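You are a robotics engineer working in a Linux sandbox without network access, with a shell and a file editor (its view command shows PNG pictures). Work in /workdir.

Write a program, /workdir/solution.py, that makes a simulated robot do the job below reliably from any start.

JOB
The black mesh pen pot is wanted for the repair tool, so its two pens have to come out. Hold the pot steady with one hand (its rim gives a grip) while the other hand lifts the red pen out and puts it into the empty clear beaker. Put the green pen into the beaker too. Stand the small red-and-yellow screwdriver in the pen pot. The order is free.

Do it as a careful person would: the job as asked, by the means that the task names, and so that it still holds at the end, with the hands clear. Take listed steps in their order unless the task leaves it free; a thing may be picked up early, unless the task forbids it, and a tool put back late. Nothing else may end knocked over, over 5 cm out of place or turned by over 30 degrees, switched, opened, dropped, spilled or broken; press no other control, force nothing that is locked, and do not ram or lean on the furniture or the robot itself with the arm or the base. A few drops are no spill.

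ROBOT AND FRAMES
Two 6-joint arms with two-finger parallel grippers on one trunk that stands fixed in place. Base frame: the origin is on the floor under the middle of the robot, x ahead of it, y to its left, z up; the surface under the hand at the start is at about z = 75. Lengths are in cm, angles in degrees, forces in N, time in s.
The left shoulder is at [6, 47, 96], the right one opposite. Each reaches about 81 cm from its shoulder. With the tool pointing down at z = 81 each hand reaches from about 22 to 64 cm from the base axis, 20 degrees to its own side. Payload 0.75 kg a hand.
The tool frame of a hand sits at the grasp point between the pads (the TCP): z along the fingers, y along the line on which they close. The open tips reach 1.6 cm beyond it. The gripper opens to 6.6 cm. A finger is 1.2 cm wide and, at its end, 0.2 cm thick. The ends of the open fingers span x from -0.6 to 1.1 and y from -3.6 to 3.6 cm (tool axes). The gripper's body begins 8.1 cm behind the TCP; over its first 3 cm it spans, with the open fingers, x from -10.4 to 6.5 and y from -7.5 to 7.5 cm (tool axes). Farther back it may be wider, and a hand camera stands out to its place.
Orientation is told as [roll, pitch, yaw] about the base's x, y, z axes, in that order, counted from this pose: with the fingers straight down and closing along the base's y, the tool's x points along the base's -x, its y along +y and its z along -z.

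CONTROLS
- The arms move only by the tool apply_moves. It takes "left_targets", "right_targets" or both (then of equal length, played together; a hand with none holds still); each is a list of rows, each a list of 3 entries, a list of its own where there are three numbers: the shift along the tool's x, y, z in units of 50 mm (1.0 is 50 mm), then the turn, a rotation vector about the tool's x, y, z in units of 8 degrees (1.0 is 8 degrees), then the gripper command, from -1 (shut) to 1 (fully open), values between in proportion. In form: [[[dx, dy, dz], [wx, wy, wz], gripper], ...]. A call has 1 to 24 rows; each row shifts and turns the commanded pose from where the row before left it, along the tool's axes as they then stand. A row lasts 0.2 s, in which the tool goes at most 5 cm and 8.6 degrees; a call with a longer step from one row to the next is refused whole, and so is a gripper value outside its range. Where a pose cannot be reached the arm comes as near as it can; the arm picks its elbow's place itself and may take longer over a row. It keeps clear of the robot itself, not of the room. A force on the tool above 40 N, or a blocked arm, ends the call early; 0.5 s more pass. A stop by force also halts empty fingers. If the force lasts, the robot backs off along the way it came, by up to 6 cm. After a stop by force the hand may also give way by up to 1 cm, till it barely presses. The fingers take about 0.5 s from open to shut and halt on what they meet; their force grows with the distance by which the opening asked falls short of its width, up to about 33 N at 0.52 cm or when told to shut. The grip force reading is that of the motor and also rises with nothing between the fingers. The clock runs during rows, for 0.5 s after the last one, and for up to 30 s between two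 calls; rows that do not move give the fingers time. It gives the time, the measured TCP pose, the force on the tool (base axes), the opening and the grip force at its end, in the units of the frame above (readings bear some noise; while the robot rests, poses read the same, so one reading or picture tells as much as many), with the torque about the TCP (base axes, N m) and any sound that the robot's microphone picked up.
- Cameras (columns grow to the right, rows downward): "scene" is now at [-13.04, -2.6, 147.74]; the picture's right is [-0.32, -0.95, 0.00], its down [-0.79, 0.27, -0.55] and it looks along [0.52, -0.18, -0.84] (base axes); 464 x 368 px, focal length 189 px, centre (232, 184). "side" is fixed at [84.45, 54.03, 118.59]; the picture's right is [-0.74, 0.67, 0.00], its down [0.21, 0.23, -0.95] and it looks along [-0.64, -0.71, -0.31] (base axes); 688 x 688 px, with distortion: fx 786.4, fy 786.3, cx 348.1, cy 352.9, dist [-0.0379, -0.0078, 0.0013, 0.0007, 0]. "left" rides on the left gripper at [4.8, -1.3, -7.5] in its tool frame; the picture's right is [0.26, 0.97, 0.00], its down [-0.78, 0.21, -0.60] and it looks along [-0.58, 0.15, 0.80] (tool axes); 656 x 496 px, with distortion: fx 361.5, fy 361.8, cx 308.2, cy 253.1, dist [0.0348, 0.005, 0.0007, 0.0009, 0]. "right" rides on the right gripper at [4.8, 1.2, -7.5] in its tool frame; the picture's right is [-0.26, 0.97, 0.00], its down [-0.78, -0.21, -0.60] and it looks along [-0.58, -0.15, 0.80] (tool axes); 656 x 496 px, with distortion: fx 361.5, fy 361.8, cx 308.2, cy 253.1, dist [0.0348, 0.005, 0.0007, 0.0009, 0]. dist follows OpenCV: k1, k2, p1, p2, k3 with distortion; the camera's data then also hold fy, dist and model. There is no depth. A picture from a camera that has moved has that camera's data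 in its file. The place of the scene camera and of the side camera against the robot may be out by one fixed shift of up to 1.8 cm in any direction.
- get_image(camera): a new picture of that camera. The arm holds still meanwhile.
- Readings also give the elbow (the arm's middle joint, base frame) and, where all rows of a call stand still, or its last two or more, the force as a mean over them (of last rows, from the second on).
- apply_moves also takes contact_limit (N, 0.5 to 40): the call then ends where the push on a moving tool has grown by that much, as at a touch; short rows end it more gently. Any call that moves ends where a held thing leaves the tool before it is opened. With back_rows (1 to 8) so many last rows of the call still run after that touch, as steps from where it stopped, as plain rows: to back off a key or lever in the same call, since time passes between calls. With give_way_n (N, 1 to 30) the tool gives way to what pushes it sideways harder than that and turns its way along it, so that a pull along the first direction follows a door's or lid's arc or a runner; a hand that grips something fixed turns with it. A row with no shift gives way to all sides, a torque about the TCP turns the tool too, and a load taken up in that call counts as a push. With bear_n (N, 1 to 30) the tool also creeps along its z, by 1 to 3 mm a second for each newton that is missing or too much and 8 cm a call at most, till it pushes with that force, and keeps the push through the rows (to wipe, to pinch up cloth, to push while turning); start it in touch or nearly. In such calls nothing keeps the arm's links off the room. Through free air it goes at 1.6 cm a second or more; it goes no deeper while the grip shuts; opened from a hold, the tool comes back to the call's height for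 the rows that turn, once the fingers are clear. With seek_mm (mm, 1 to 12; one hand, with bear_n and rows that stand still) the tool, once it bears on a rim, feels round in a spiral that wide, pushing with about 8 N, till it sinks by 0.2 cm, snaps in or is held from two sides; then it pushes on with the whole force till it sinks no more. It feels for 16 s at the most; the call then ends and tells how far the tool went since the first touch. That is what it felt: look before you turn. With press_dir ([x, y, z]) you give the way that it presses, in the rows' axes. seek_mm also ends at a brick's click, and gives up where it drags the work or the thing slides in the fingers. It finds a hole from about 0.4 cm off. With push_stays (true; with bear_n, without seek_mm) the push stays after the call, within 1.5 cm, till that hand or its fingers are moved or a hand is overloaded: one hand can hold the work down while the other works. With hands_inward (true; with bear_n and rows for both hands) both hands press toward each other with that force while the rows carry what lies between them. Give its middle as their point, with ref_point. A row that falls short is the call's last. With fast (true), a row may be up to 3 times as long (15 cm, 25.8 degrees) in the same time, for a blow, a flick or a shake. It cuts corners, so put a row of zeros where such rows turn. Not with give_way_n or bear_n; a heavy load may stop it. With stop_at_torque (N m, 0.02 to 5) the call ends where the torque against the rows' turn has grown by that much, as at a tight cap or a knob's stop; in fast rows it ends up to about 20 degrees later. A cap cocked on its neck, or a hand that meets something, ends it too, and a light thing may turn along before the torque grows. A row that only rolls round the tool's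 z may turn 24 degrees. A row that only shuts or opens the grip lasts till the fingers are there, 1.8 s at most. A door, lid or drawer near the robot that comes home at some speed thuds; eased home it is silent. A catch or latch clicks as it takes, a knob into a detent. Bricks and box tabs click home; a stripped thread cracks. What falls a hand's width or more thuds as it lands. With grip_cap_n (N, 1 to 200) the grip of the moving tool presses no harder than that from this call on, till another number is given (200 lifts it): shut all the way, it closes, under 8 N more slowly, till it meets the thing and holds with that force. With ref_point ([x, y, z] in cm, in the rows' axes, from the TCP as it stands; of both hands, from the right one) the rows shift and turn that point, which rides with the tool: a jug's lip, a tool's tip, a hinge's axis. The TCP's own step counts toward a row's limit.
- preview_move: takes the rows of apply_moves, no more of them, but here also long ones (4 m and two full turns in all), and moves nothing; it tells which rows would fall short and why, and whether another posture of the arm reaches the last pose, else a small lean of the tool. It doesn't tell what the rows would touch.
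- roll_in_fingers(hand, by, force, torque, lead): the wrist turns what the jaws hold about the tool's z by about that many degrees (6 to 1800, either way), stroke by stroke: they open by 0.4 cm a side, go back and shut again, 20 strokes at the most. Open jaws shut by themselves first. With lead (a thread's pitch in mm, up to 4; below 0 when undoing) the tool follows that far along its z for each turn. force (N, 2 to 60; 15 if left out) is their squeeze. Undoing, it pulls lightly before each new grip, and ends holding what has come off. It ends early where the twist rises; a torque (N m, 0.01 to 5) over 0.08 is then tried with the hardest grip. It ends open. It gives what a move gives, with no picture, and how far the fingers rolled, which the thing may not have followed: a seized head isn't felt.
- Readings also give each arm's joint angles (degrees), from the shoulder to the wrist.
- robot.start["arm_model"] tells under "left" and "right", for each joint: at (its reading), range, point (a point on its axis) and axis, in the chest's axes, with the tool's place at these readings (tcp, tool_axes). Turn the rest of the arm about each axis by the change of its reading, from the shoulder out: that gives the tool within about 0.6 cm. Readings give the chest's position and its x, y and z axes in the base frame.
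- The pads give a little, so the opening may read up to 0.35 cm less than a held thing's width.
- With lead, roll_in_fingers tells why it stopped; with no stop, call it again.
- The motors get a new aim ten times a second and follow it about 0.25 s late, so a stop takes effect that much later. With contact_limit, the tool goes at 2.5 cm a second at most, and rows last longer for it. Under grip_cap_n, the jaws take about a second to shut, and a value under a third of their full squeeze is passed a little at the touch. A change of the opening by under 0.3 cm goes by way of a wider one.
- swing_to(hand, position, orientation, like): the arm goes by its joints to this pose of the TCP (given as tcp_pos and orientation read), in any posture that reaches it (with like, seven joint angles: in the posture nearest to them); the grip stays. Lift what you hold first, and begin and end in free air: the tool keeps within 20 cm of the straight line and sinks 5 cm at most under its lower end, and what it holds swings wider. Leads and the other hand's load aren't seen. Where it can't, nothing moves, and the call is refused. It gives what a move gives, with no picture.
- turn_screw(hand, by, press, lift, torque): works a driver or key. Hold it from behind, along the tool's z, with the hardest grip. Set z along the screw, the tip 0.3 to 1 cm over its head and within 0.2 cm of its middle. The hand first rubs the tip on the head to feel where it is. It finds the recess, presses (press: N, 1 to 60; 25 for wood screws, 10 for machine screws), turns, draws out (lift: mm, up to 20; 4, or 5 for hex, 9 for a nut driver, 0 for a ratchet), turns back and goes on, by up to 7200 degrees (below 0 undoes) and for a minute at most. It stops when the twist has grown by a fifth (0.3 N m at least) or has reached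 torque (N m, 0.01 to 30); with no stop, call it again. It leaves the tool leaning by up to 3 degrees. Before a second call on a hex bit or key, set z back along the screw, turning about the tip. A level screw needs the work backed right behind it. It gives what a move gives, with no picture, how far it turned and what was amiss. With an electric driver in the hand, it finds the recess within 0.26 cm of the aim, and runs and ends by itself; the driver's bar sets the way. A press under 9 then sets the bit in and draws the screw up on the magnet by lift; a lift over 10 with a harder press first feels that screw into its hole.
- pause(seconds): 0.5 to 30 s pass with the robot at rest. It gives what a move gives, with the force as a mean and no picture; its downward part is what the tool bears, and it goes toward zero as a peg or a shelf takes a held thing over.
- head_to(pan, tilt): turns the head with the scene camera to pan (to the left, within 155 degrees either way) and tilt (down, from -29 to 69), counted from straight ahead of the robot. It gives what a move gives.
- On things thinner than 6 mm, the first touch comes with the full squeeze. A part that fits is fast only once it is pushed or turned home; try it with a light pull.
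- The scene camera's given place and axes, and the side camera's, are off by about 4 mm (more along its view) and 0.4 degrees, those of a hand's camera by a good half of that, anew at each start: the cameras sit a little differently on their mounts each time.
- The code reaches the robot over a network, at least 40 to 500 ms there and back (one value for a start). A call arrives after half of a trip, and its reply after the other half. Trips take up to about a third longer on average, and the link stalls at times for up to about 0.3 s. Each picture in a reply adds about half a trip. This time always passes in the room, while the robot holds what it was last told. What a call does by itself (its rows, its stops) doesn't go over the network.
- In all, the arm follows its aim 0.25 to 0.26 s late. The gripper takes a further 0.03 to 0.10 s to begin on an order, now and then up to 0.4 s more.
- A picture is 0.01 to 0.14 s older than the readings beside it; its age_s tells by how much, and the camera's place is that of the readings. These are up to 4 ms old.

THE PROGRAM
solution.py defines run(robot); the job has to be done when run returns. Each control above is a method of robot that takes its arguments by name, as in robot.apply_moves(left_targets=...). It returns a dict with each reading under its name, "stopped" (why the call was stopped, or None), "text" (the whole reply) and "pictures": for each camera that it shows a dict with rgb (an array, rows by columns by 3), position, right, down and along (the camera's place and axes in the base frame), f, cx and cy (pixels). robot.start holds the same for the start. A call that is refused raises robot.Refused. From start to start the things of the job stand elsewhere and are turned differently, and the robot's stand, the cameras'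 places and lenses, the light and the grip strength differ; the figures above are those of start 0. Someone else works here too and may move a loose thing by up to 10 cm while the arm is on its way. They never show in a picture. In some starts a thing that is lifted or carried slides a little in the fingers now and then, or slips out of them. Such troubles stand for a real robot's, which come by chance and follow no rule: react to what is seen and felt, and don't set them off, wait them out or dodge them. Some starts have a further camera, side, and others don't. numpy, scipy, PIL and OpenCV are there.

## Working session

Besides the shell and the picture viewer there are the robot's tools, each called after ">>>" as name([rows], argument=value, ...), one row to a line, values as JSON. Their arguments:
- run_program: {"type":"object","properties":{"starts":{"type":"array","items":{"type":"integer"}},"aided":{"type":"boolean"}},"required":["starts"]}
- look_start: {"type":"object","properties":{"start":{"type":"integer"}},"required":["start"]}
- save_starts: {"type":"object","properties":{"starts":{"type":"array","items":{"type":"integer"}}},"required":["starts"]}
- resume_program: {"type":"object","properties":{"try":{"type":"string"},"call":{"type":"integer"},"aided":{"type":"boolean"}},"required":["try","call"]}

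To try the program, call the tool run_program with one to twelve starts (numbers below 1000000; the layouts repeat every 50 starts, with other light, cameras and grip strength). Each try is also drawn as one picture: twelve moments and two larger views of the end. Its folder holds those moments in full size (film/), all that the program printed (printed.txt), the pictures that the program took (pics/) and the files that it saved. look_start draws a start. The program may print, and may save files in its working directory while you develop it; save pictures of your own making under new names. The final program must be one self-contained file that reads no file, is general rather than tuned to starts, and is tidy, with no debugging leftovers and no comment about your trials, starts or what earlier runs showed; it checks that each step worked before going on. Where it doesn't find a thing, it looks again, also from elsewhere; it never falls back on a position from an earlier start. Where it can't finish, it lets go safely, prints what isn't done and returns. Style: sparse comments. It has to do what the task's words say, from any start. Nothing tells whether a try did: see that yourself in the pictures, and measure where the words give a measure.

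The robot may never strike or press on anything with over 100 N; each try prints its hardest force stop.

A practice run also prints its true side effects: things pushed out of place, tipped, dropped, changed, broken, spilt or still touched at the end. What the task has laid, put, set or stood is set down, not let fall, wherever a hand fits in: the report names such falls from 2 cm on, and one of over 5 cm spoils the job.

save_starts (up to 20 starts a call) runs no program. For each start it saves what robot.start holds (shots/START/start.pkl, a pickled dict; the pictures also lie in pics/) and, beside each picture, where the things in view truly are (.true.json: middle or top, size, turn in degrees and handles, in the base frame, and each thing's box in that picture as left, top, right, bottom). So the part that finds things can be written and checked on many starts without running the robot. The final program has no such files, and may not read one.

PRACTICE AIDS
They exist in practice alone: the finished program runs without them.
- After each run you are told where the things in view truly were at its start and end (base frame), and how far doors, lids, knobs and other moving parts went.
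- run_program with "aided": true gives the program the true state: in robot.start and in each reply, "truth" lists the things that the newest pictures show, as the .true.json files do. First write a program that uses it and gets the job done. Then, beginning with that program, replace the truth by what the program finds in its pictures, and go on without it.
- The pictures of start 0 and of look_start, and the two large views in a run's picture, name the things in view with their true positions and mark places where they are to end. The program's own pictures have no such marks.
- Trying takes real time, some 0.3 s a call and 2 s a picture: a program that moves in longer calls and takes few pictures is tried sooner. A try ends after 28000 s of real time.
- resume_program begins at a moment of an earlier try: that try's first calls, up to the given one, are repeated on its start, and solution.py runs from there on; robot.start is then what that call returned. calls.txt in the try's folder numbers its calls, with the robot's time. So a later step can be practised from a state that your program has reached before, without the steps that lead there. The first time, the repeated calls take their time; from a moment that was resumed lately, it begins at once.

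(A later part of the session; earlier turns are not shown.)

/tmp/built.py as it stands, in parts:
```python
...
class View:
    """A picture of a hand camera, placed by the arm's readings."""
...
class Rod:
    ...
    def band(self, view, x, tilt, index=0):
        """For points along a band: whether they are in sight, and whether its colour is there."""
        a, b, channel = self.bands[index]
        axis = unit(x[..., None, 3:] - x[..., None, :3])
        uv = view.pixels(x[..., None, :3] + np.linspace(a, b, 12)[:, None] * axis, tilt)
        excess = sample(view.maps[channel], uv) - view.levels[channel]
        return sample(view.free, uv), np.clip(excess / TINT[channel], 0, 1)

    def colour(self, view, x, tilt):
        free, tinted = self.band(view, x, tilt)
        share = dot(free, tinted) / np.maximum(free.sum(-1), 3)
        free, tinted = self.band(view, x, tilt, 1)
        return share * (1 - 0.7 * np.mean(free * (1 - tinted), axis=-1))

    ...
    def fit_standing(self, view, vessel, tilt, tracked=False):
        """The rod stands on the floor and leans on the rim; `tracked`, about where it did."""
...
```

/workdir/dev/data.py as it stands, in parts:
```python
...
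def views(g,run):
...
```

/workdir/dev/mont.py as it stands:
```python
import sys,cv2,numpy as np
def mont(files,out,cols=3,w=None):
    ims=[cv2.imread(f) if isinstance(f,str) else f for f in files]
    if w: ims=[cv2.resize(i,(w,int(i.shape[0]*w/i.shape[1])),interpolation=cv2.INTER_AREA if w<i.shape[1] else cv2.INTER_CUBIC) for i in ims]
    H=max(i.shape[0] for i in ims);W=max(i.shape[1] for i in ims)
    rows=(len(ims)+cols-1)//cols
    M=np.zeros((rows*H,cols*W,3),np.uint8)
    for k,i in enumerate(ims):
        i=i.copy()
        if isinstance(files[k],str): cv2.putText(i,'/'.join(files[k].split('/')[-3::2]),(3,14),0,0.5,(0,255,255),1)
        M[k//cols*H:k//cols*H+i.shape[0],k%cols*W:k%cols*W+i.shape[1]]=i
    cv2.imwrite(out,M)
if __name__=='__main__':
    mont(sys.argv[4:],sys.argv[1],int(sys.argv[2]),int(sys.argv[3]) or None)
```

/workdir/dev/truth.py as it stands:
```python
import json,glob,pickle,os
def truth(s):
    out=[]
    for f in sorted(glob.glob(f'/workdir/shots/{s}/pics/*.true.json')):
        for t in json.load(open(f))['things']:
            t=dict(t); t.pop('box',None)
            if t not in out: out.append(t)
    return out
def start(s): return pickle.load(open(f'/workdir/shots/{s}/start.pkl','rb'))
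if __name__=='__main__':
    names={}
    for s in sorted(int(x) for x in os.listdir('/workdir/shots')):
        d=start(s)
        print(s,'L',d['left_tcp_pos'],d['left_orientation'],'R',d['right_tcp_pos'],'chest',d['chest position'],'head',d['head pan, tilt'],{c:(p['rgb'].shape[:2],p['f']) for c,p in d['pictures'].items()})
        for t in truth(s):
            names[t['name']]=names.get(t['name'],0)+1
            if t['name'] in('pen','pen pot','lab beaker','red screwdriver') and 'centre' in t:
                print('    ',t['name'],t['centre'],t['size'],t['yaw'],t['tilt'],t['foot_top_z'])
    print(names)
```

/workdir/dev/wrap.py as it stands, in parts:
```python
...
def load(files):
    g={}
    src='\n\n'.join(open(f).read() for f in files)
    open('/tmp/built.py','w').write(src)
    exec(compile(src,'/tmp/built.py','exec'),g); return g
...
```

```bash
cd /workdir; ls runs | tail -20; cat runs/014_start2/trace.txt | cut -c1-200 | head -230
```

```text
005_start1
006_start32
007_start0
007_start12
007_start13
007_start28
007_start3
007_start8
008_start1
009_start1
010_start0
010_start1
010_start2
010_start3
012_start3
013_start1
013_start2
013_start5
013_start8
014_start2
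0 find_vessel  pen pot
3     pen pot wide q [0.98] [27.07 -8.05 75.01] d [ -1.93 -18.05   0.01] tilt [-0.5  0.8  0.2]
5     pen pot  q [0.9] [26.67 -8.21 75.09] d [-0.4  -0.15  0.08] tilt [-0.4  1.9  0.2]
5 find_vessel  beaker
7     beaker wide q [0.78] [32.19  7.33 74.7 ] d [ 3.19 -2.67 -0.3 ] tilt [-0.4 -0.3  0. ]
9     beaker  q [0.84] [31.85  7.28 74.4 ] d [-0.34 -0.04 -0.45] tilt [-0.3 -0.5  0.3]
9 find_rod  red pen
9 look_into left pen pot  
11     pen pot  q [0.84] [26.57 -8.29 75.02] d [-0.11 -0.08 -0.02] tilt [-0.7  2.2  0.4]
11     red pen q 0.78 [29.02 -9.8  75.47] [-0.38  0.37  0.85]
11     green pen q 0.73 [ 27.67 -11.3   75.48] [-0.36  0.39  0.85]
11 hold_pot
14     pen pot  q [0.74] [26.57 -8.05 74.35] d [ 0.01  0.24 -0.66] tilt [0.7 5.4 0.5]
14 close_in right cost 2.8  
16     pen pot  q [0.76] [26.45 -7.92 74.13] d [-0.12  0.13 -0.55] tilt [-0.6  4.7  0.6]
17       glide right [ 26.42 -12.18  88.03] err [0.04 0.1  0.13] F [12.6, 11.0, -4.0] gap 2.81
18     pen pot  q [0.74] [26.48 -7.98 74.14] d [ 0.02 -0.06 -0.42] tilt [-1.1  4.9  0.8]
19       glide right [ 26.45 -12.24  88.04] err [-0.17  0.08 -0.04] F [11.5, 10.8, -4.6] gap 2.81
20       glide right [ 25.81 -11.9   86.18] err [ 0.13 -0.11  0.08] F [3.9, 1.6, 6.3] gap 2.81
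21       glide right [ 25.81 -11.9   86.18] err [-0.05 -0.03 -0.06] F [1.9, 1.4, 4.2] gap 2.81
22       glide right [ 25.26 -11.61  84.6 ] err [0.   0.2  0.06] F [4.2, 2.2, 4.4] gap 2.81
23       glide right [ 25.   -11.47  83.85] err [ 0.01  0.05 -0.16] F [4.3, 3.8, 5.2] gap 2.81
24       glide right [ 25.   -11.47  83.85] err [-0.06  0.01  0.22] F [10.0, 10.9, -7.0] gap 2.81
25       grip right 0 gap 0.44 13.7
25 look_into left pen pot 
27     pen pot  q [0.72] [26.35 -8.05 74.76] d [-0.13 -0.07  0.19] tilt [-0.6  1.6  0.1]
27     red pen q 0.79 [28.89 -9.5  75.27] [-0.43  0.33  0.84]
27     green pen q 0.76 [ 27.78 -10.82  75.25] [-0.38  0.38  0.84]
27 pick left red pen cost 2.2 s 9.6 pivot 27
27 close_in left cost 2.2 s 9.6 pivot 27  
30     pen pot  q [0.81] [26.05 -8.28 75.  ] d [-0.3  -0.23  0.12] tilt [-0.4  0.9  0.8]
30     red pen q 0.32 [28.8  -9.88 75.64] [-0.44  0.34  0.83]
30 PRINT Setback: the red pen is not where it was.
30 look_into left pen pot 
32     pen pot  q [0.82] [26.37 -8.39 75.19] d [ 0.32 -0.11  0.19] tilt [-1.1  1.6  0.2]
32     red pen q 0.77 [29.02 -9.94 75.71] [-0.43  0.34  0.84]
32     green pen q 0.77 [ 27.85 -11.21  75.68] [-0.38  0.39  0.84]
32 pick left red pen cost 1.8 s 9.5 pivot 32
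32 close_in left cost 1.8 s 9.5 pivot 32  
34     pen pot  q [0.77] [25.89 -8.33 75.08] d [-0.49  0.06 -0.02] tilt [-0.9  1.4  0.5]
34     red pen q 0.41 [ 28.82 -10.13  75.48] [-0.39  0.4   0.83]
34 PRINT Setback: the red pen is not where it was.
34 look_into left pen pot 
36     pen pot  q [0.84] [26.38 -8.48 75.28] d [ 0.49 -0.15  0.24] tilt [-1.1  2.   0. ]
36     red pen q 0.77 [29.15 -9.87 75.78] [-0.44  0.33  0.84]
36     green pen q 0.74 [ 27.69 -11.07  75.66] [-0.36  0.37  0.86]
36 pick left red pen cost 2.0 s 9.3 pivot 36
36 close_in left cost 2.0 s 9.3 pivot 36  
38     pen pot  q [0.76] [25.87 -8.34 75.09] d [-0.52  0.13 -0.05] tilt [-0.6  1.1 -0.1]
38     red pen q 0.55 [ 28.99 -10.05  75.43] [-0.4   0.38  0.83]
39       glide left [24.24 -2.9  88.15] err [-0.05  0.07 -0.06] F [8.6, -14.1, -6.6] gap 1.57
40     pen pot  q [0.69] [25.81 -8.35 75.08] d [-0.05 -0.    0.03] tilt [-0.3  1.  -0.5]
40     red pen q 0.73 [ 29.01 -10.12  75.32] [-0.41  0.38  0.83]
41       glide left [24.16 -2.99 88.01] err [ 0.22 -0.02  0.15] F [2.2, -2.6, 5.1] gap 1.57
42       glide left [24.53 -4.34 85.93] err [-0.04  0.    0.11] F [-5.2, 11.3, 4.5] gap 1.57
43       glide left [24.77 -5.26 84.52] err [ 0.01  0.04 -0.01] F [-8.4, 18.0, 5.8] gap 1.62
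44       glide left [24.89 -5.69 83.86] err [0.08 0.02 0.34] F [-9.3, 22.7, 12.1] gap 1.72
45       glide left [24.89 -5.69 83.86] err [ 0.15 -0.05  0.3 ] F [-3.1, 16.5, 13.3] gap 1.73
46       grip left 0 gap 1.76 7.3
47       grip left 0 gap 1.67 32.9
48       grip left 1.6 gap 1.72 8.0
48 PRINT Setback: the fingers missed the red pen.
49   [call 49 apply_moves stopped in row 4 (left hand): the held thing left the tool; the commanded pose is now the measured one ['stopped in row 4 (left hand): the held thing left the tool; the comma
49 PRINT Setback: the left arm stopped: stopped in row 4 (left hand): the held thing left the tool; the commanded pose is now the measured one.
49 look_into left pen pot 
51     pen pot  q [0.81] [26.4  -8.37 75.34] d [ 0.59 -0.02  0.3 ] tilt [ 0.3  1.9 -0.8]
51     red pen q 0.84 [28.96 -9.76 75.76] [-0.45  0.29  0.84]
51     green pen q 0.74 [ 27.99 -10.93  75.79] [-0.41  0.32  0.85]
51 pick left red pen cost 2.5 s 9.4 pivot 21
51 close_in left cost 2.5 s 9.4 pivot 21  
53     pen pot  q [0.84] [25.93 -8.39 75.15] d [-0.47 -0.02 -0.02] tilt [ 1.   1.5 -0.4]
53     red pen q 0.29 [ 28.63 -10.19  75.8 ] [-0.46  0.32  0.82]
53 PRINT Setback: the red pen is not where it was.
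53 look_into left pen pot 
55     pen pot  q [0.75] [26.36 -8.05 75.31] d [0.43 0.34 0.23] tilt [ 0.5  1.7 -0.7]
55     red pen q 0.81 [28.95 -9.59 75.85] [-0.46  0.3   0.83]
55     green pen q 0.77 [ 27.85 -10.79  75.82] [-0.41  0.34  0.85]
55 pick left red pen cost 2.6 s 9.9 pivot 35
55 close_in left cost 2.6 s 9.9 pivot 35  
57     pen pot  q [0.79] [25.79 -8.36 74.92] d [-0.57 -0.31 -0.23] tilt [ 1.2  0.7 -0.9]
57     red pen q 0.22 [ 28.52 -10.09  75.56] [-0.47  0.32  0.83]
57 PRINT Setback: the red pen is not where it was.
57 look_into left pen pot 
59     pen pot  q [0.82] [26.24 -8.18 75.23] d [0.45 0.18 0.27] tilt [ 0.6  1.6 -1. ]
59     red pen q 0.75 [28.89 -9.78 75.79] [-0.46  0.31  0.83]
59     green pen q 0.79 [ 27.77 -10.96  75.71] [-0.41  0.34  0.85]
59 pick left green pen cost 2.7 s 10.8 pivot 26
59 close_in left cost 2.7 s 10.8 pivot 26  
63     pen pot  q [0.88] [26.3  -8.46 75.29] d [ 0.06 -0.28  0.17] tilt [1.3 1.8 0.2]
63     green pen q 0.16 [ 28.02 -11.41  75.85] [-0.43  0.33  0.84]
63 PRINT Setback: the green pen is not where it was.
63 look_into left pen pot 
65     pen pot  q [0.77] [26.38 -8.07 75.18] d [0.08 0.39 0.04] tilt [0.3 1.4 0.4]
65     red pen q 0.78 [29.01 -9.54 75.74] [-0.47  0.29  0.83]
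65     green pen q 0.75 [ 27.88 -10.78  75.68] [-0.41  0.34  0.85]
65 pick left green pen cost 2.7 s 10.6 pivot 27
65 close_in left cost 2.7 s 10.6 pivot 27  
67     pen pot  q [0.83] [26.46 -8.3  74.82] d [ 0.09 -0.23 -0.27] tilt [0.8 3.5 0.7]
67     green pen q 0.18 [ 28.08 -11.1   75.37] [-0.43  0.3   0.85]
67 PRINT Setback: the green pen is not where it was.
67 look_into left pen pot 
69     pen pot  q [0.77] [26.33 -8.02 75.13] d [-0.14  0.28  0.22] tilt [0.8 1.5 1. ]
69     red pen q 0.79 [28.95 -9.48 75.66] [-0.47  0.29  0.84]
69     green pen q 0.76 [ 27.97 -10.7   75.65] [-0.42  0.33  0.84]
69 pick left green pen cost 2.6 s 12.1 pivot 25
69 close_in left cost 2.6 s 12.1 pivot 25  
71     pen pot  q [0.85] [26.19 -8.28 75.26] d [-0.14 -0.26  0.2 ] tilt [2.  2.1 1.1]
71     green pen q 0.06 [ 27.89 -10.93  75.91] [-0.42  0.32  0.85]
71 PRINT Setback: the green pen is not where it was.
71 look_into left pen pot 
73     pen pot  q [0.79] [26.38 -8.08 75.16] d [0.19 0.19 0.03] tilt [0.3 1.5 0.9]
73     red pen q 0.82 [29.05 -9.5  75.73] [-0.47  0.29  0.83]
73     green pen q 0.79 [23.56 -8.09 75.62] [ 0.48 -0.18  0.86]
73 pick left red pen cost 1.1 s 10.2 pivot 9
73 close_in left cost 1.1 s 10.2 pivot 9  
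76     pen pot  q [0.86] [26.06 -8.31 75.27] d [-0.32 -0.23  0.19] tilt [1.3 1.1 0.8]
76     red pen q 0.26 [28.79 -9.89 75.94] [-0.47  0.3   0.83]
76 PRINT Setback: the red pen is not where it was.
76 look_into left pen pot 
79     pen pot  q [0.76] [26.24 -8.2  75.3 ] d [0.19 0.11 0.16] tilt [0.8 1.6 0.5]
79     red pen q 0.74 [28.88 -9.74 75.82] [-0.46  0.3   0.83]
79     green pen q 0.72 [ 27.85 -10.92  75.78] [-0.41  0.34  0.84]
79 pick left green pen cost 2.9 s 11.1 pivot 23
79 close_in left cost 2.9 s 11.1 pivot 23  
83     pen pot  q [0.82] [26.29 -8.44 75.19] d [ 0.05 -0.23  0.04] tilt [1.2 1.9 0.9]
83     green pen q 0.14 [ 28.06 -11.24  75.85] [-0.43  0.33  0.84]
83 PRINT Setback: the green pen is not where it was.
83 look_into left pen pot 
85     pen pot  q [0.8] [26.45 -8.06 75.16] d [0.16 0.38 0.07] tilt [0.3 1.1 0.7]
85     red pen q 0.75 [28.98 -9.46 75.67] [-0.46  0.29  0.84]
85     green pen q 0.78 [ 28.11 -10.76  75.72] [-0.42  0.33  0.84]
85 pick left green pen cost 2.8 s 12.4 pivot 25
85 close_in left cost 2.8 s 12.4 pivot 25  
87     pen pot  q [0.83] [26.23 -8.26 75.06] d [-0.22 -0.2  -0.02] tilt [0.8 2.7 1.4]
87     green pen q 0.35 [ 27.96 -10.96  75.69] [-0.42  0.32  0.85]
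87 PRINT Setback: the green pen is not where it was.
87 look_into left pen pot 
89     pen pot  q [0.76] [26.47 -8.07 75.1 ] d [0.24 0.19 0.07] tilt [0.2 1.1 1. ]
89     red pen q 0.81 [29.12 -9.53 75.67] [-0.47  0.29  0.83]
89     green pen q 0.79 [ 27.93 -10.66  75.57] [-0.4   0.33  0.86]
89 pick left green pen cost 2.8 s 12.3 pivot 27
89 close_in left cost 2.8 s 12.3 pivot 27  
91     pen pot  q [0.85] [26.3  -8.22 75.11] d [-0.17 -0.16  0.06] tilt [0.6 2.3 1.6]
91     green pen q 0.34 [ 28.   -10.91  75.73] [-0.42  0.32  0.85]
91 PRINT Setback: the green pen is not where it was.
91 look_into left pen pot 
93     pen pot  q [0.79] [26.27 -7.99 75.08] d [-0.04  0.23  0.03] tilt [0.8 1.6 1.1]
93     red pen q 0.73 [28.88 -9.43 75.62] [-0.47  0.29  0.84]
93     green pen q 0.73 [ 27.83 -10.64  75.57] [-0.41  0.33  0.85]
93 pick left green pen cost 3.2 s 12.5 pivot 24
93 close_in left cost 3.2 s 12.5 pivot 24  
95     pen pot  q [0.84] [26.29 -8.27 75.16] d [ 0.03 -0.28  0.12] tilt [1.3 2.1 1.5]
95     green pen q 0.11 [ 27.96 -10.93  75.82] [-0.42  0.32  0.85]
95 PRINT Setback: the green pen is not where it was.
95 look_into left pen pot 
97     pen pot  q [0.75] [26.38 -8.07 75.13] d [0.08 0.2  0.05] tilt [0.6 1.6 1.4]
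97     red pen q 0.79 [28.99 -9.45 75.68] [-0.47  0.28  0.84]
97     green pen q 0.76 [ 27.93 -10.69  75.64] [-0.41  0.33  0.85]
97 pick left green pen cost 3.3 s 12.4 pivot 28
97 close_in left cost 3.3 s 12.4 pivot 28  
99     pen pot  q [0.88] [26.24 -8.24 75.16] d [-0.13 -0.17  0.09] tilt [1.  2.3 1.4]
99     green pen q 0.23 [ 27.92 -10.89  75.78] [-0.42  0.32  0.85]
99 PRINT Setback: the green pen is not where it was.
99 look_into left pen pot 
101     pen pot  q [0.72] [26.37 -8.05 75.14] d [0.12 0.18 0.06] tilt [0.5 1.6 1.2]
101     red pen q 0.77 [28.89 -9.47 75.66] [-0.46  0.29  0.84]
101     green pen q 0.75 [ 27.97 -10.72  75.65] [-0.42  0.33  0.85]
101 pick left green pen cost 2.6 s 12.3 pivot 22
101 close_in left cost 2.6 s 12.3 pivot 22  
103     pen pot  q [0.83] [26.29 -8.24 75.17] d [-0.08 -0.19  0.1 ] tilt [1.2 2.  1.7]
103     green pen q 0.36 [ 28.07 -10.96  75.82] [-0.43  0.33  0.84]
103 PRINT Setback: the green pen is not where it was.
103 look_into left pen pot 
105     pen pot  q [0.66] [26.39 -8.09 75.15] d [0.1  0.15 0.06] tilt [0.5 1.5 1.3]
105     red pen q 0.77 [29.01 -9.53 75.72] [-0.47  0.29  0.83]
105     green pen q 0.75 [ 28.   -10.75  75.67] [-0.42  0.33  0.85]
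105 pick left green pen cost 2.8 s 12.4 pivot 24
105 close_in left cost 2.8 s 12.4 pivot 24  
107     pen pot  q [0.88] [26.29 -8.19 75.19] d [-0.1  -0.1   0.12] tilt [2.1 1.9 1.5]
107     green pen q 0.23 [ 28.   -10.87  75.8 ] [-0.42  0.33  0.85]
107 PRINT Setback: the green pen is not where it was.
107 look_into left pen pot 
109     pen pot  q [0.75] [26.45 -8.04 75.09] d [ 0.17  0.15 -0.01] tilt [0.4 1.2 1.1]
109     red pen q 0.83 [29.15 -9.49 75.65] [-0.47  0.29  0.83]
109     green pen q 0.53 [23.66 -8.34 75.55] [ 0.49 -0.13  0.86]
109 PRINT Setback: no free pose to take the green pen.
109 release_pot
110       grip right 2.8 gap 2.75 0.1
111       glide right [ 26.45 -12.24  88.04] err [-0.04  0.02 -0.65] F [-2.0, -0.9, -9.3] gap 2.75
111 hold_pot
116     pen pot  q [0.78] [25.93 -8.27 74.38] d [-0.53 -0.23 -0.67] tilt [ 1.4  5.9 -0.3]
116 close_in right cost 5.0  
118     pen pot  q [0.9] [25.86 -8.41 74.15] d [-0.07 -0.15 -0.54] tilt [-0.2  5.   0.3]
119       glide right [ 23.75 -12.11  88.07] err [ 0.04 -0.07  0.08] F [11.5, 8.7, -4.8] gap 2.75
120     pen pot  q [0.83] [25.74 -8.43 74.27] d [-0.12 -0.02 -0.31] tilt [0.2 5.5 0.6]
121       glide right [ 23.63 -12.13  88.18] err [-0.06  0.05 -0.01] F [9.7, 8.5, -4.0] gap 2.75
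122       glide right [ 23.23 -11.52  86.32] err [-0.06  0.1  -0.06] F [3.4, 1.3, 5.6] gap 2.75
123       glide right [ 22.9  -11.    84.73] err [-0.1  -0.16 -0.07] F [0.4, -1.9, 5.2] gap 2.75
124       glide right [ 22.74 -10.76  83.98] err [-0.    0.01  0.18] F [2.2, 0.5, 5.5] gap 2.75
125       glide right [ 22.74 -10.76  83.98] err [-0.03  0.07 -0.01] F [3.7, 1.4, 5.2] gap 2.75
126       grip right 0 gap 0.6 14.3
126 look_into left pen pot 
128     pen pot  q [0.77] [25.87 -8.56 75.01] d [ 0.13 -0.13  0.37] tilt [-1.2  2.4  0.9]
128     red pen q 0.6 [ 28.33 -10.26  75.58] [-0.45  0.31  0.84]
128     green pen q 0.77 [ 27.48 -11.13  75.48] [-0.41  0.32  0.85]
128 pick left green pen cost 4.2 s 12.4 pivot 11
128 close_in left cost 4.2 s 12.4 pivot 11  
130     pen pot  q [0.78] [25.85 -8.89 75.15] d [-0.02 -0.33  0.15] tilt [-1.1  2.2  1.4]
130     green pen q 0.28 [ 27.73 -11.55  75.78] [-0.44  0.32  0.84]
130 PRINT Setback: the green pen is not where it was.
130 look_into left pen pot 
133     pen pot  q [0.77] [25.83 -8.62 75.14] d [-0.02  0.27  0.06] tilt [-1.5  2.7  1.1]
133     red pen q 0.65 [ 28.28 -10.35  75.71] [-0.45  0.31  0.84]
133     green pen q 0.79 [ 27.42 -11.2   75.58] [-0.41  0.32  0.85]
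133 pick left green pen cost 4.2 s 12.6 pivot 12
133 close_in left cost 4.2 s 12.6 pivot 12  
136     pen pot  q [0.76] [25.32 -8.8  75.14] d [-0.5  -0.18  0.08] tilt [-0.6  3.3  1.3]
136     green pen q 0.32 [ 27.36 -11.4   75.94] [-0.44  0.37  0.82]
136 PRINT Setback: the green pen is not where it was.
136 release_pot
137       grip right 2.8 gap 2.81 0.1
138       glide right [ 23.63 -12.13  88.18] err [-0.02 -0.01  0.17] F [-2.5, -0.6, -9.3] gap 2.81
138 find_rod  screwdriver
142     screwdriver q 0.94 [ 63.66 -16.11  75.2 ] [-0.87 -0.5   0.02]
144     screwdriver q 0.89 [ 62.43 -15.48  74.44] [-0.85 -0.52  0.03]
144 pick right screwdriver cost 0.9 s 9.5 pivot -71
144 sink_onto right cost 0.9 s 9.5 pivot -71 
147     screwdriver q 0.23 [ 61.67 -15.13  75.74] [-0.89 -0.45  0.  ]
147 PRINT Setback: the screwdriver is not where it was.
147 find_rod  screwdriver
```

```bash
cd /workdir; cat dev/wrap.py; cat dev/tplan.py; cat dev/all.sh; cat solution.py; ls dev
```

```text
import pickle,glob,traceback,time,os
import numpy as np
class Rec:
    def __init__(s,robot):
        s._r=robot; s.start=robot.start; s.Refused=robot.Refused; s.log=[]; s.last=robot.start; s.n=0; s.views=[]
    def note(s,**k): s.log.append(('note',k,None))
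    def __getattr__(s,n):
        def f(**k):
            o=getattr(s._r,n)(**k); s.log.append((n,k,o)); s.n+=1
            if n!='get_image': s.last=o
            ex=[l for l in o['text'].split('\n') if any(w in l for w in('reach','sound','heard','slip','left the'))]
            if o['stopped'] or ex: s.say('  [call',s.n,n,o['stopped'],ex,']')
            return o
        return f
    def say(s,*a): print(s.n,*a,file=open('trace.txt','a'))
def load(files):
    g={}
    src='\n\n'.join(open(f).read() for f in files)
    open('/tmp/built.py','w').write(src)
    exec(compile(src,'/tmp/built.py','exec'),g); return g
def spy(g,r):
    import cv2
    np.set_printoptions(precision=2,suppress=True,linewidth=200); os.makedirs('ovl',exist_ok=True)
    def pr(*a): r.say('PRINT',*a); print(r.n,' '.join(map(str,a))[:110])
    g['print']=pr; g['say']=r.say
    def draw(view,uv,col,txt):
        if not hasattr(view,'im'): view.im=(255*(view.picture['rgb'][...,::-1]/255.)**.65).astype(np.uint8).copy(); view.k=0; view.n=r.n
        for u in uv: cv2.circle(view.im,np.round(np.clip(u,-999,999)*16).astype(int).tolist(),12,col,-1,cv2.LINE_AA,4)
        cv2.putText(view.im,f'{view.n} {txt}',(4,488-20*view.k),0,.55,col,1); view.k+=1; cv2.imwrite(f'ovl/{view.n:03d}.jpg',view.im)
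    sn=g['Job'].snap
    def snap(s,arm):
        v=sn(s,arm); r.views.append(dict(n=r.n,arm=arm.name,arms={a.name:dict(p=a.p,R=a.R,q=a.q,gap=a.gap,eye=a.eye,lens=a.lens,sight=a.sight,tilt=a.tilt,load=a.load and (a.load.name,a.load.foot,a.load.axis)) for a in s.arms},fits=[])); v.rec=r.views[-1]; draw(v,[],(255,255,255),arm.name); return v
    g['Job'].snap=snap
    V,R=g['Vessel'],g['Rod']; vf,rf=V.fit,R.fit
    def vfit(s,view,prior,cov,guesses=None):
        o=vf(s,view,prior,cov,guesses); x=o[0]; r.say('   ',s.name,'wide' if guesses is not None else '','q',np.round(o[2:],2),x[:3],'d',x[:3]-prior[:3],'tilt',np.degrees(x[3:]).round(1))
        view.rec['fits'].append((s.name,)+tuple(o)); u,_,c=s.outline(view,x); draw(view,u[c>=0],(0,255,0) if o[2]>.5 else (0,0,255),f'{s.name} {o[2]:.2f}'); return o
    def rfit(s,view,guesses,spread,tilt):
        x,q=rf(s,view,guesses,spread,tilt); r.say('   ',s.name,'q',round(q,2),x[:3],g['unit'](x[3:]-x[:3]))
        view.rec['fits'].append((s.name,x,tilt,q)); draw(view,s.outline(view,x,tilt)[0],(255,255,0) if q>.45 else (255,0,255),f'{s.name} {q:.2f}'); return x,q
    V.fit,R.fit=vfit,rfit
    def wrapm(C,n,after=None):
        f=getattr(C,n)
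        def w(s,*a,**k):
            if not after: r.say(n,*[getattr(x,'name',None) or (hasattr(x,'cost') and 'cost %.1f'%x.cost+(' s %.1f pivot %.0f'%(x.s,np.degrees(x.pivot)) if hasattr(x,'pivot') else '')) or '' for x in a])
            o=f(s,*a,**k)
            if after: after(s,*a,**k)
            return o
        setattr(C,n,w)
    for n in 'find_vessel find_rod look_into hold_pot release_pot pick stand close_in sink_onto put_back sort_out'.split():
        if hasattr(g['Job'],n): wrapm(g['Job'],n)
    wrapm(g['Arm'],'glide',lambda s,p,R,*a,**k:r.say('      glide',s.name,p,'err',s.p-p,'F',r.last[s.name+'_ft_force'],'gap',s.gap))
    wrapm(g['Arm'],'heave',lambda s,h,*a,**k:r.say('      heave',s.name,round(h,2),s.p,'gap',s.gap))
    wrapm(g['Arm'],'grip',lambda s,o,*a,**k:r.say('      grip',s.name,o,'gap',s.gap,r.last[s.name+'_grasp_force']))
def go(robot,files):
    g=load(files); r=Rec(robot); spy(g,r)
    try: g['run'](r)
    except Exception as e: r.say(traceback.format_exc()); print('CRASH',repr(e))
    finally:
        for n,k,o in r.log:
            if o and n=='get_image':
                o.pop('text',None)
                for p in o['pictures'].values(): p.pop('rgb')
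        pickle.dump(r.views,open('views.pkl','wb')); pickle.dump((robot.start,r.log),open('log.pkl','wb'))
from data import *
from truth import start,truth
g=wrap.load(sorted(glob.glob('/workdir/src/[a-g]_*.py'))); globals().update(g)
import time
def setq(a,q): a.q=q; a.p,a.R=a.forward(q)[:2]
def bench(s):
    st=start(s); T=truth(s); B=Bench(types.SimpleNamespace(start=st))
    for a in(B.left,B.right): calibrate(a,st['pictures'][a.name])
    for v,n in((B.pot,'pen pot'),(B.beaker,'lab beaker')): v.foot=np.r_[true(T,n)[0]['centre'][:2],75]
    pens=true(T,'pen'); a=ax(pens[0]); pens.sort(key=lambda t:np.cross(a,t['centre'])[2])
    for r,t in zip(B.pens,pens): r.axis=ax(t); r.foot=t['centre']-7.1*r.axis; r.place=B.pot
    t=true(T,'red screwdriver')[0]; r=B.driver; r.axis=ax(t); r.foot=t['centre']-5.1*r.axis; r.place='table'
    return B
def take(a,r,pl):
    r.foot,r.axis=pl.R.T@(r.foot-pl.p),pl.R.T@r.axis; r.place=a; a.load=r; setq(a,pl.q[2]); a.gap=1
def put(a,r,pl,v):
    r.foot,r.axis=pl.p+pl.R@r.foot,pl.R@r.axis; r.place=v; a.load=None; setq(a,pl.q[2])
    d=unit(r.axis*[1,1,0]); r.foot=v.foot-2.6*d+.5*UP; r.axis=unit(5.2*d+9*UP)
sl=lambda pl:int(angle_between(pl.R[:,2],-UP)/DEG)
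pv=lambda r:int(np.arctan2(-r.axis[0],-r.axis[2])/DEG)
if __name__=='__main__':
  for s in map(int,sys.argv[1:]) if sys.argv[1:] else range(40):
    B=bench(s); L,Rr=B.left,B.right; t0=time.time(); o=f'{s:2d} {B.pot.foot[:2]} {B.beaker.foot[:2]} az{np.arctan2(*B.pens[0].axis[1::-1])/DEG:4.0f} '
    try:
        H=None
        while B.contents(B.pot):
            if H:
                r=B.contents(B.pot)[0]; pl=B.rod_grasps(W,r)
            if not H or pl.cost.min(initial=99)>6:
                for a,k in((L,-1),(Rr,1)): setq(a,np.array([25*k,0,80,0,90,25*k])*DEG)
                h,H=min(((B.holds(a),a) for a in(Rr,L)),key=lambda e:e[0].cost.min(initial=99)); h=h.first('hold'); W=B.other(H)
                B.route(H,h.q[0],6.6); setq(H,h.q[1]); H.gap=.5; o+='H%s %.1f sl%d cam%+d |'%(H.name[0],h.cost,sl(h),np.sign(h.R[2,0]))
                r=B.contents(B.pot)[np.argmin(h.pens)]; pl=B.rod_grasps(W,r)
            pl=pl.first('pen'); B.route(W,pl.q[0],1.6)
            rm=B.room(W,pl.q,PEN_GAP,True).min(); take(W,r,pl); o+=' %s %.1f sl%d pv%d s%.1f rm%.1f'%(r.name[0],pl.cost,sl(pl),pv(r),pl.s,rm)
            pl=B.placings(W,r,B.beaker).first('place'); B.route(W,pl.q[0],1); put(W,r,pl,B.beaker); o+=' P %.1f |'%(pl.cost)
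        setq(L,np.array([-10,-5,85,0,90,-10])*DEG); r=B.driver
        pl=B.rod_grasps(Rr,r).first('sd'); take(Rr,r,pl); o+=' SD %.1f pv%d'%(pl.cost,pv(r))
        pl=B.placings(Rr,r,B.pot).first('sdplace'); o+=' P %.1f sl%d'%(pl.cost,sl(pl))
    except Trouble as e: o+=' !!! '+str(e)
    print(o,'t%.0f'%(time.time()-t0),flush=True)
export OMP_NUM_THREADS=1 OPENBLAS_NUM_THREADS=1
python $1 $(seq 0 19) > /tmp/o1 & python $1 $(seq 20 39) > /tmp/o2; wait; cat /tmp/o1 /tmp/o2
import sys,glob; sys.path.insert(0,'/workdir/dev')
import wrap
def run(robot):
    wrap.go(robot,sorted(glob.glob('/workdir/src/*.py')))
__pycache__
all.sh
collect.py
data.py
dims.py
ed.py
fing.py
fric.py
geo.py
k0.py
lib0.py
m1.png
m2.png
m3.png
map.pkl
mapb.py
mont.py
ovl.py
pnp.py
prof.py
prof2.py
rtouch.py
thard.py
tplan.py
trod.py
truth.py
tshape.py
wrap.py
x_touch.py
```

```bash
cd /workdir; python dev/mont.py /tmp/m.png 3 650 runs/014_start2/ovl/{027,040,071,073,095,147}.jpg; ls runs/014_start2 runs/014_start2/film; ls /workdir
```

```text
runs/014_start2:
calls.txt
film
film.png
log.pkl
ovl
pics
printed.txt
solution.py
trace.txt
views.pkl

runs/014_start2/film:
00_0s.png
01_21s.png
02_49s.png
03_72s.png
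04_96s.png
05_124s.png
06_165s.png
07_199s.png
08_256s.png
09_302s.png
10_379s.png
11_432s.png
dev
pics
runs
shots
solution.py
src
start0
```

View /tmp/m.png

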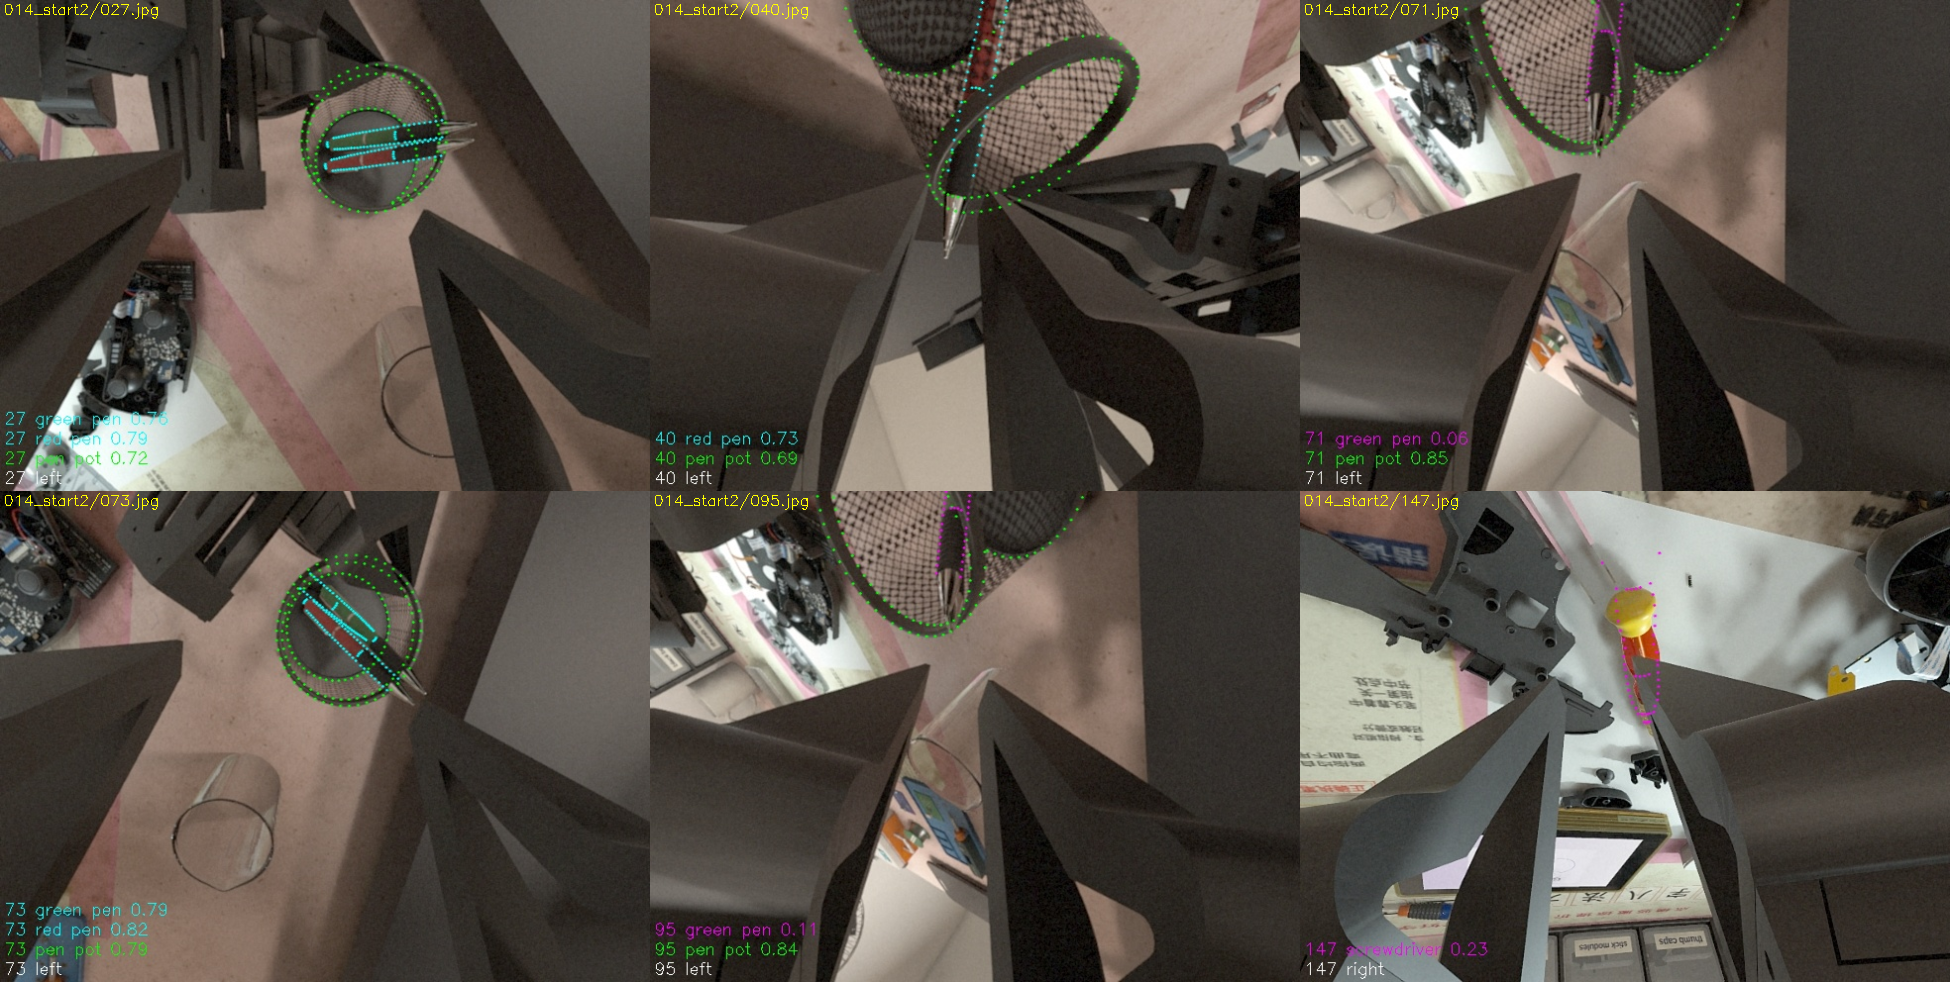

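```bash
cd /workdir; cat dev/data.py; echo ------; cat dev/thard.py; echo -----; cat dev/ed.py; ls runs/014_start2/pics | head
```

```text
import sys,pickle,glob,types; sys.path.insert(0,'/workdir/dev')
import numpy as np, cv2, wrap
from mont import mont
np.set_printoptions(precision=2,suppress=True,linewidth=200)
def views(g,run):
    st,log=pickle.load(open(run+'/log.pkl','rb')); rb=types.SimpleNamespace(start=st)
    A={h:g['Arm'](rb,h) for h in('left','right')}
    for h in A:
        if not g['calibrate'](A[h],st['pictures'][h]): print('calib fail',run,h)
    i=0
    for n,k,o in log:
        if n!='note': i+=1
        if n in('apply_moves','pause'):
            for h in A: A[h].read(o)
        if n=='get_image' and k['camera'] in A:
            h=k['camera']; v=g['View'](o['pictures'][h],A[h],A['left' if h=='right' else 'right']); v.call=i; v.truth=o.get('truth'); v.hand=h; v.arm=A[h]; v.start=st
            yield v
def show(v,gamma=.65): return (255*(v.picture['rgb'][...,::-1]/255.)**gamma).astype(np.uint8).copy()
def dots(im,uv,col=(0,255,0)):
    for u in uv.reshape(-1,2): cv2.circle(im,np.round(u*16).astype(int).tolist(),12,col,-1,cv2.LINE_AA,4)
def true(T,n): 
    return [t for t in T if t['name']==n and 'centre' in t]
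def ax(t):
    y,e=np.radians([t['yaw'],t['tilt']]); return np.array([np.cos(y)*np.cos(e),np.sin(y)*np.cos(e),np.sin(e)])
------
from tplan import *
az=lambda v:int(np.arctan2(v[1],v[0])/DEG)
for s in map(int,sys.argv[1:]):
    B=bench(s); print(s,B.pot.foot[:2],B.beaker.foot[:2],az(B.pens[0].axis))
    for H,W in((B.right,B.left),(B.left,B.right)):
      h=B.rim_grasps(H).best(300); c,r=B.padded(H,h.q[:,1],.5)
      for rod in B.pens:
        G=B.rod_grasps(W,rod,True).best(1500); G=G[::len(G.cost)//150+1]
        if not len(G.cost): print('  none'); continue
        o,sz=B.padded(W,G.q[:,1:],1.6)
        M=np.array([(distances(o,c[k])-r[k]-sz[...,None]).min((1,2,3)) for k in range(len(c))])
        k,j=np.unravel_index(np.argmax(np.minimum(M,3)-.2*G.cost-.2*h.cost[:,None]),M.shape); D=distances(o[j],c[k])-r[k]-sz[j][...,None]
        print('  ',H.name,rod.name,len(c),'clear %.1f'%M[k,j],[int(i) for i in np.unravel_index(np.argmin(D),D.shape)],'H',h.cost[k].round(1),sl(h[k]),az(-h.R[k,:,2]),'at',az(h.p[k]-B.pot.foot),'G',G.cost[j].round(1),sl(G[j]),az(-G.R[j,:,2]),G.s[j].round(1))
-----
def ed(name,*pairs):
    p='/workdir/src/'+name; s=open(p).read()
    for a,b in zip(pairs[::2],pairs[1::2]):
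        if isinstance(a,tuple):
            i=s.index(a[0]); j=s.index(a[1],i+1); s=s[:i]+b+s[j:]
        else:
            assert s.count(a)==1,(name,s.count(a),a); s=s.replace(a,b)
    open(p,'w').write(s)
000_left.json
000_left.png
000_right.json
000_right.png
000_scene.json
000_scene.png
000_side.json
000_side.png
003_left.json
003_left.png
```

```bash
cd /workdir/dev; cat > rp.py <<'E'
from data import *
g=wrap.load(sorted(glob.glob('/workdir/src/*.py'))); globals().update(g)
def rviews(run,only=None):
    run=run if '/' in run else '/workdir/runs/'+run
    st,log=pickle.load(open(run+'/log.pkl','rb')); V=pickle.load(open(run+'/views.pkl','rb')); rb=types.SimpleNamespace(start=st)
    pics=[o for n,k,o in log if n=='get_image']; files=[f for f in sorted(glob.glob(run+'/pics/*.png')) if '/000_' not in f]
    for rec,o,f in zip(V,pics,files):
        if only and not only(rec): continue
        A={h:Arm(rb,h) for h in('left','right')}
        for h in A:
            vars(A[h]).update(rec['arms'][h]); l=A[h].load
            if l: A[h].load=mk(l[0]); A[h].load.foot,A[h].load.axis=l[1:]
        h=rec['arm']; pic=dict(o['pictures'][h]); pic['rgb']=cv2.imread(f)[...,::-1].copy()
        v=View(pic,A[h],A['left' if h=='right' else 'right']); v.rec=rec; v.arm=A[h]; v.n=rec['n']; v.truth=o.get('truth'); v.run=run.split('/')[-1]
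        yield v
def mk(n): return {'red pen':lambda:pen('red pen',RED),'green pen':lambda:pen('green pen',GREEN),'screwdriver':screwdriver,'pen pot':pen_pot,'beaker':beaker}[n]()
def vessel_of(v):
    f=[f for f in v.rec['fits'] if f[0] in('pen pot','beaker')][-1]; ve=mk(f[0]); ve.foot=f[1][:3]; return ve,f[1][3:]
names=lambda rec:[f[0] for f in rec['fits']]
E
cat > t1.py <<'E'
from rp import *
for v in rviews('014_start2',lambda r:r['n'] in(73,109,27)):
    ve,tilt=vessel_of(v)
    for k in range(6):
        r=mk('green pen'); x,q=r.fit_standing(v,ve,tilt); print(v.n,x,q, r.colour(v,x,tilt), r.band(v,x,tilt,1))
E
python t1.py
```

```text
27 [ 27.8  -10.82  75.26  23.59  -6.65  84.56] 0.7630696894137147 0.82370937 (array([1., 1., 1., 1., 1., 1., 1., 1., 1., 1., 1., 1.], dtype=float32), array([1., 1., 1., 1., 1., 1., 1., 1., 1., 1., 1., 0.], dtype=float32))
27 [ 27.8  -10.81  75.26  23.59  -6.65  84.56] 0.764123239884106 0.82285416 (array([1., 1., 1., 1., 1., 1., 1., 1., 1., 1., 1., 1.], dtype=float32), array([1., 1., 1., 1., 1., 1., 1., 1., 1., 1., 1., 0.], dtype=float32))
27 [ 27.82 -10.81  75.26  23.59  -6.65  84.56] 0.7638868262442652 0.8226849 (array([1., 1., 1., 1., 1., 1., 1., 1., 1., 1., 1., 1.], dtype=float32), array([1., 1., 1., 1., 1., 1., 1., 1., 1., 1., 1., 0.], dtype=float32))
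27 [ 27.79 -10.82  75.25  23.58  -6.64  84.56] 0.7628959545496041 0.8241472 (array([1., 1., 1., 1., 1., 1., 1., 1., 1., 1., 1., 1.], dtype=float32), array([1., 1., 1., 1., 1., 1., 1., 1., 1., 1., 1., 0.], dtype=float32))
27 [ 27.8  -10.82  75.26  23.59  -6.65  84.56] 0.7653709475785336 0.82276076 (array([1., 1., 1., 1., 1., 1., 1., 1., 1., 1., 1., 1.], dtype=float32), array([1., 1., 1., 1., 1., 1., 1., 1., 1., 1., 1., 0.], dtype=float32))
27 [ 27.8  -10.82  75.26  23.59  -6.65  84.56] 0.7659426528877862 0.8233631 (array([1., 1., 1., 1., 1., 1., 1., 1., 1., 1., 1., 1.], dtype=float32), array([1., 1., 1., 1., 1., 1., 1., 1., 1., 1., 1., 0.], dtype=float32))
73 [ 23.59  -8.1   75.62  28.72 -10.06  84.96] 0.7713854562365746 0.9735799 (array([0., 0., 0., 0., 0., 0., 0., 0., 0., 0., 0., 0.], dtype=float32), array([0.21, 0.34, 0.25, 0.3 , 1.  , 1.  , 1.  , 1.  , 1.  , 1.  , 1.  , 0.59], dtype=float32))
73 [ 23.58  -8.1   75.62  28.72 -10.06  84.96] 0.7965538566875994 0.9703699 (array([0., 0., 0., 0., 0., 0., 0., 0., 0., 0., 0., 0.], dtype=float32), array([0.21, 0.33, 0.25, 0.29, 1.  , 1.  , 1.  , 1.  , 1.  , 1.  , 1.  , 0.57], dtype=float32))
73 [ 23.57  -8.07  75.61  28.73 -10.06  84.96] 0.8041194829480027 0.9595569 (array([0., 0., 0., 0., 0., 0., 0., 0., 0., 0., 0., 0.], dtype=float32), array([0.22, 0.31, 0.27, 0.3 , 0.98, 1.  , 1.  , 1.  , 1.  , 1.  , 1.  , 0.57], dtype=float32))
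73 [ 23.57  -8.09  75.62  28.72 -10.06  84.96] 0.8166160228594213 0.96296227 (array([0., 0., 0., 0., 0., 0., 0., 0., 0., 0., 0., 0.], dtype=float32), array([0.21, 0.32, 0.26, 0.29, 1.  , 1.  , 1.  , 1.  , 1.  , 1.  , 1.  , 0.57], dtype=float32))
73 [ 23.57  -8.09  75.61  28.71 -10.05  84.96] 0.8070443492530777 0.95830494 (array([0., 0., 0., 0., 0., 0., 0., 0., 0., 0., 0., 0.], dtype=float32), array([0.22, 0.3 , 0.27, 0.3 , 0.87, 1.  , 1.  , 1.  , 1.  , 1.  , 1.  , 0.56], dtype=float32))
73 [ 23.56  -8.09  75.61  28.72 -10.06  84.96] 0.7884576681390192 0.95830494 (array([0., 0., 0., 0., 0., 0., 0., 0., 0., 0., 0., 0.], dtype=float32), array([0.22, 0.3 , 0.27, 0.3 , 0.94, 1.  , 1.  , 1.  , 1.  , 1.  , 1.  , 0.58], dtype=float32))
109 [ 28.11 -10.72  75.61  23.49  -7.11  84.89] 0.7212350499777911 0.79028183 (array([1., 1., 1., 1., 1., 1., 1., 1., 1., 1., 1., 1.], dtype=float32), array([1., 1., 1., 1., 1., 1., 1., 1., 1., 1., 1., 0.], dtype=float32))
109 [ 28.09 -10.71  75.61  23.5   -7.12  84.89] 0.7259588020960657 0.7911878 (array([1., 1., 1., 1., 1., 1., 1., 1., 1., 1., 1., 1.], dtype=float32), array([1., 1., 1., 1., 1., 1., 1., 1., 1., 1., 1., 0.], dtype=float32))
109 [23.63 -8.34 75.53 28.95 -9.8  84.89] 0.5114753489759972 0.75251096 (array([1., 1., 1., 1., 1., 1., 1., 1., 1., 1., 1., 1.], dtype=float32), array([0.22, 0.09, 0.17, 0.2 , 1.  , 1.  , 1.  , 1.  , 1.  , 1.  , 0.47, 0.6 ], dtype=float32))
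109 [ 27.95 -10.62  75.55  23.51  -7.13  84.89] 0.7188670342676735 0.8474543 (array([1., 1., 1., 1., 1., 1., 1., 1., 1., 1., 1., 1.], dtype=float32), array([1., 1., 1., 1., 1., 1., 1., 1., 1., 1., 1., 0.], dtype=float32))
109 [ 27.87 -10.6   75.51  23.53  -7.13  84.89] 0.744719002403011 0.85760546 (array([1., 1., 1., 1., 1., 1., 1., 1., 1., 1., 1., 1.], dtype=float32), array([1., 1., 1., 1., 1., 1., 1., 1., 1., 1., 1., 0.], dtype=float32))
109 [ 28.06 -10.69  75.6   23.5   -7.12  84.89] 0.7292524263526862 0.8029012 (array([1., 1., 1., 1., 1., 1., 1., 1., 1., 1., 1., 1.], dtype=float32), array([1., 1., 1., 1., 1., 1., 1., 1., 1., 1., 1., 0.], dtype=float32))
```

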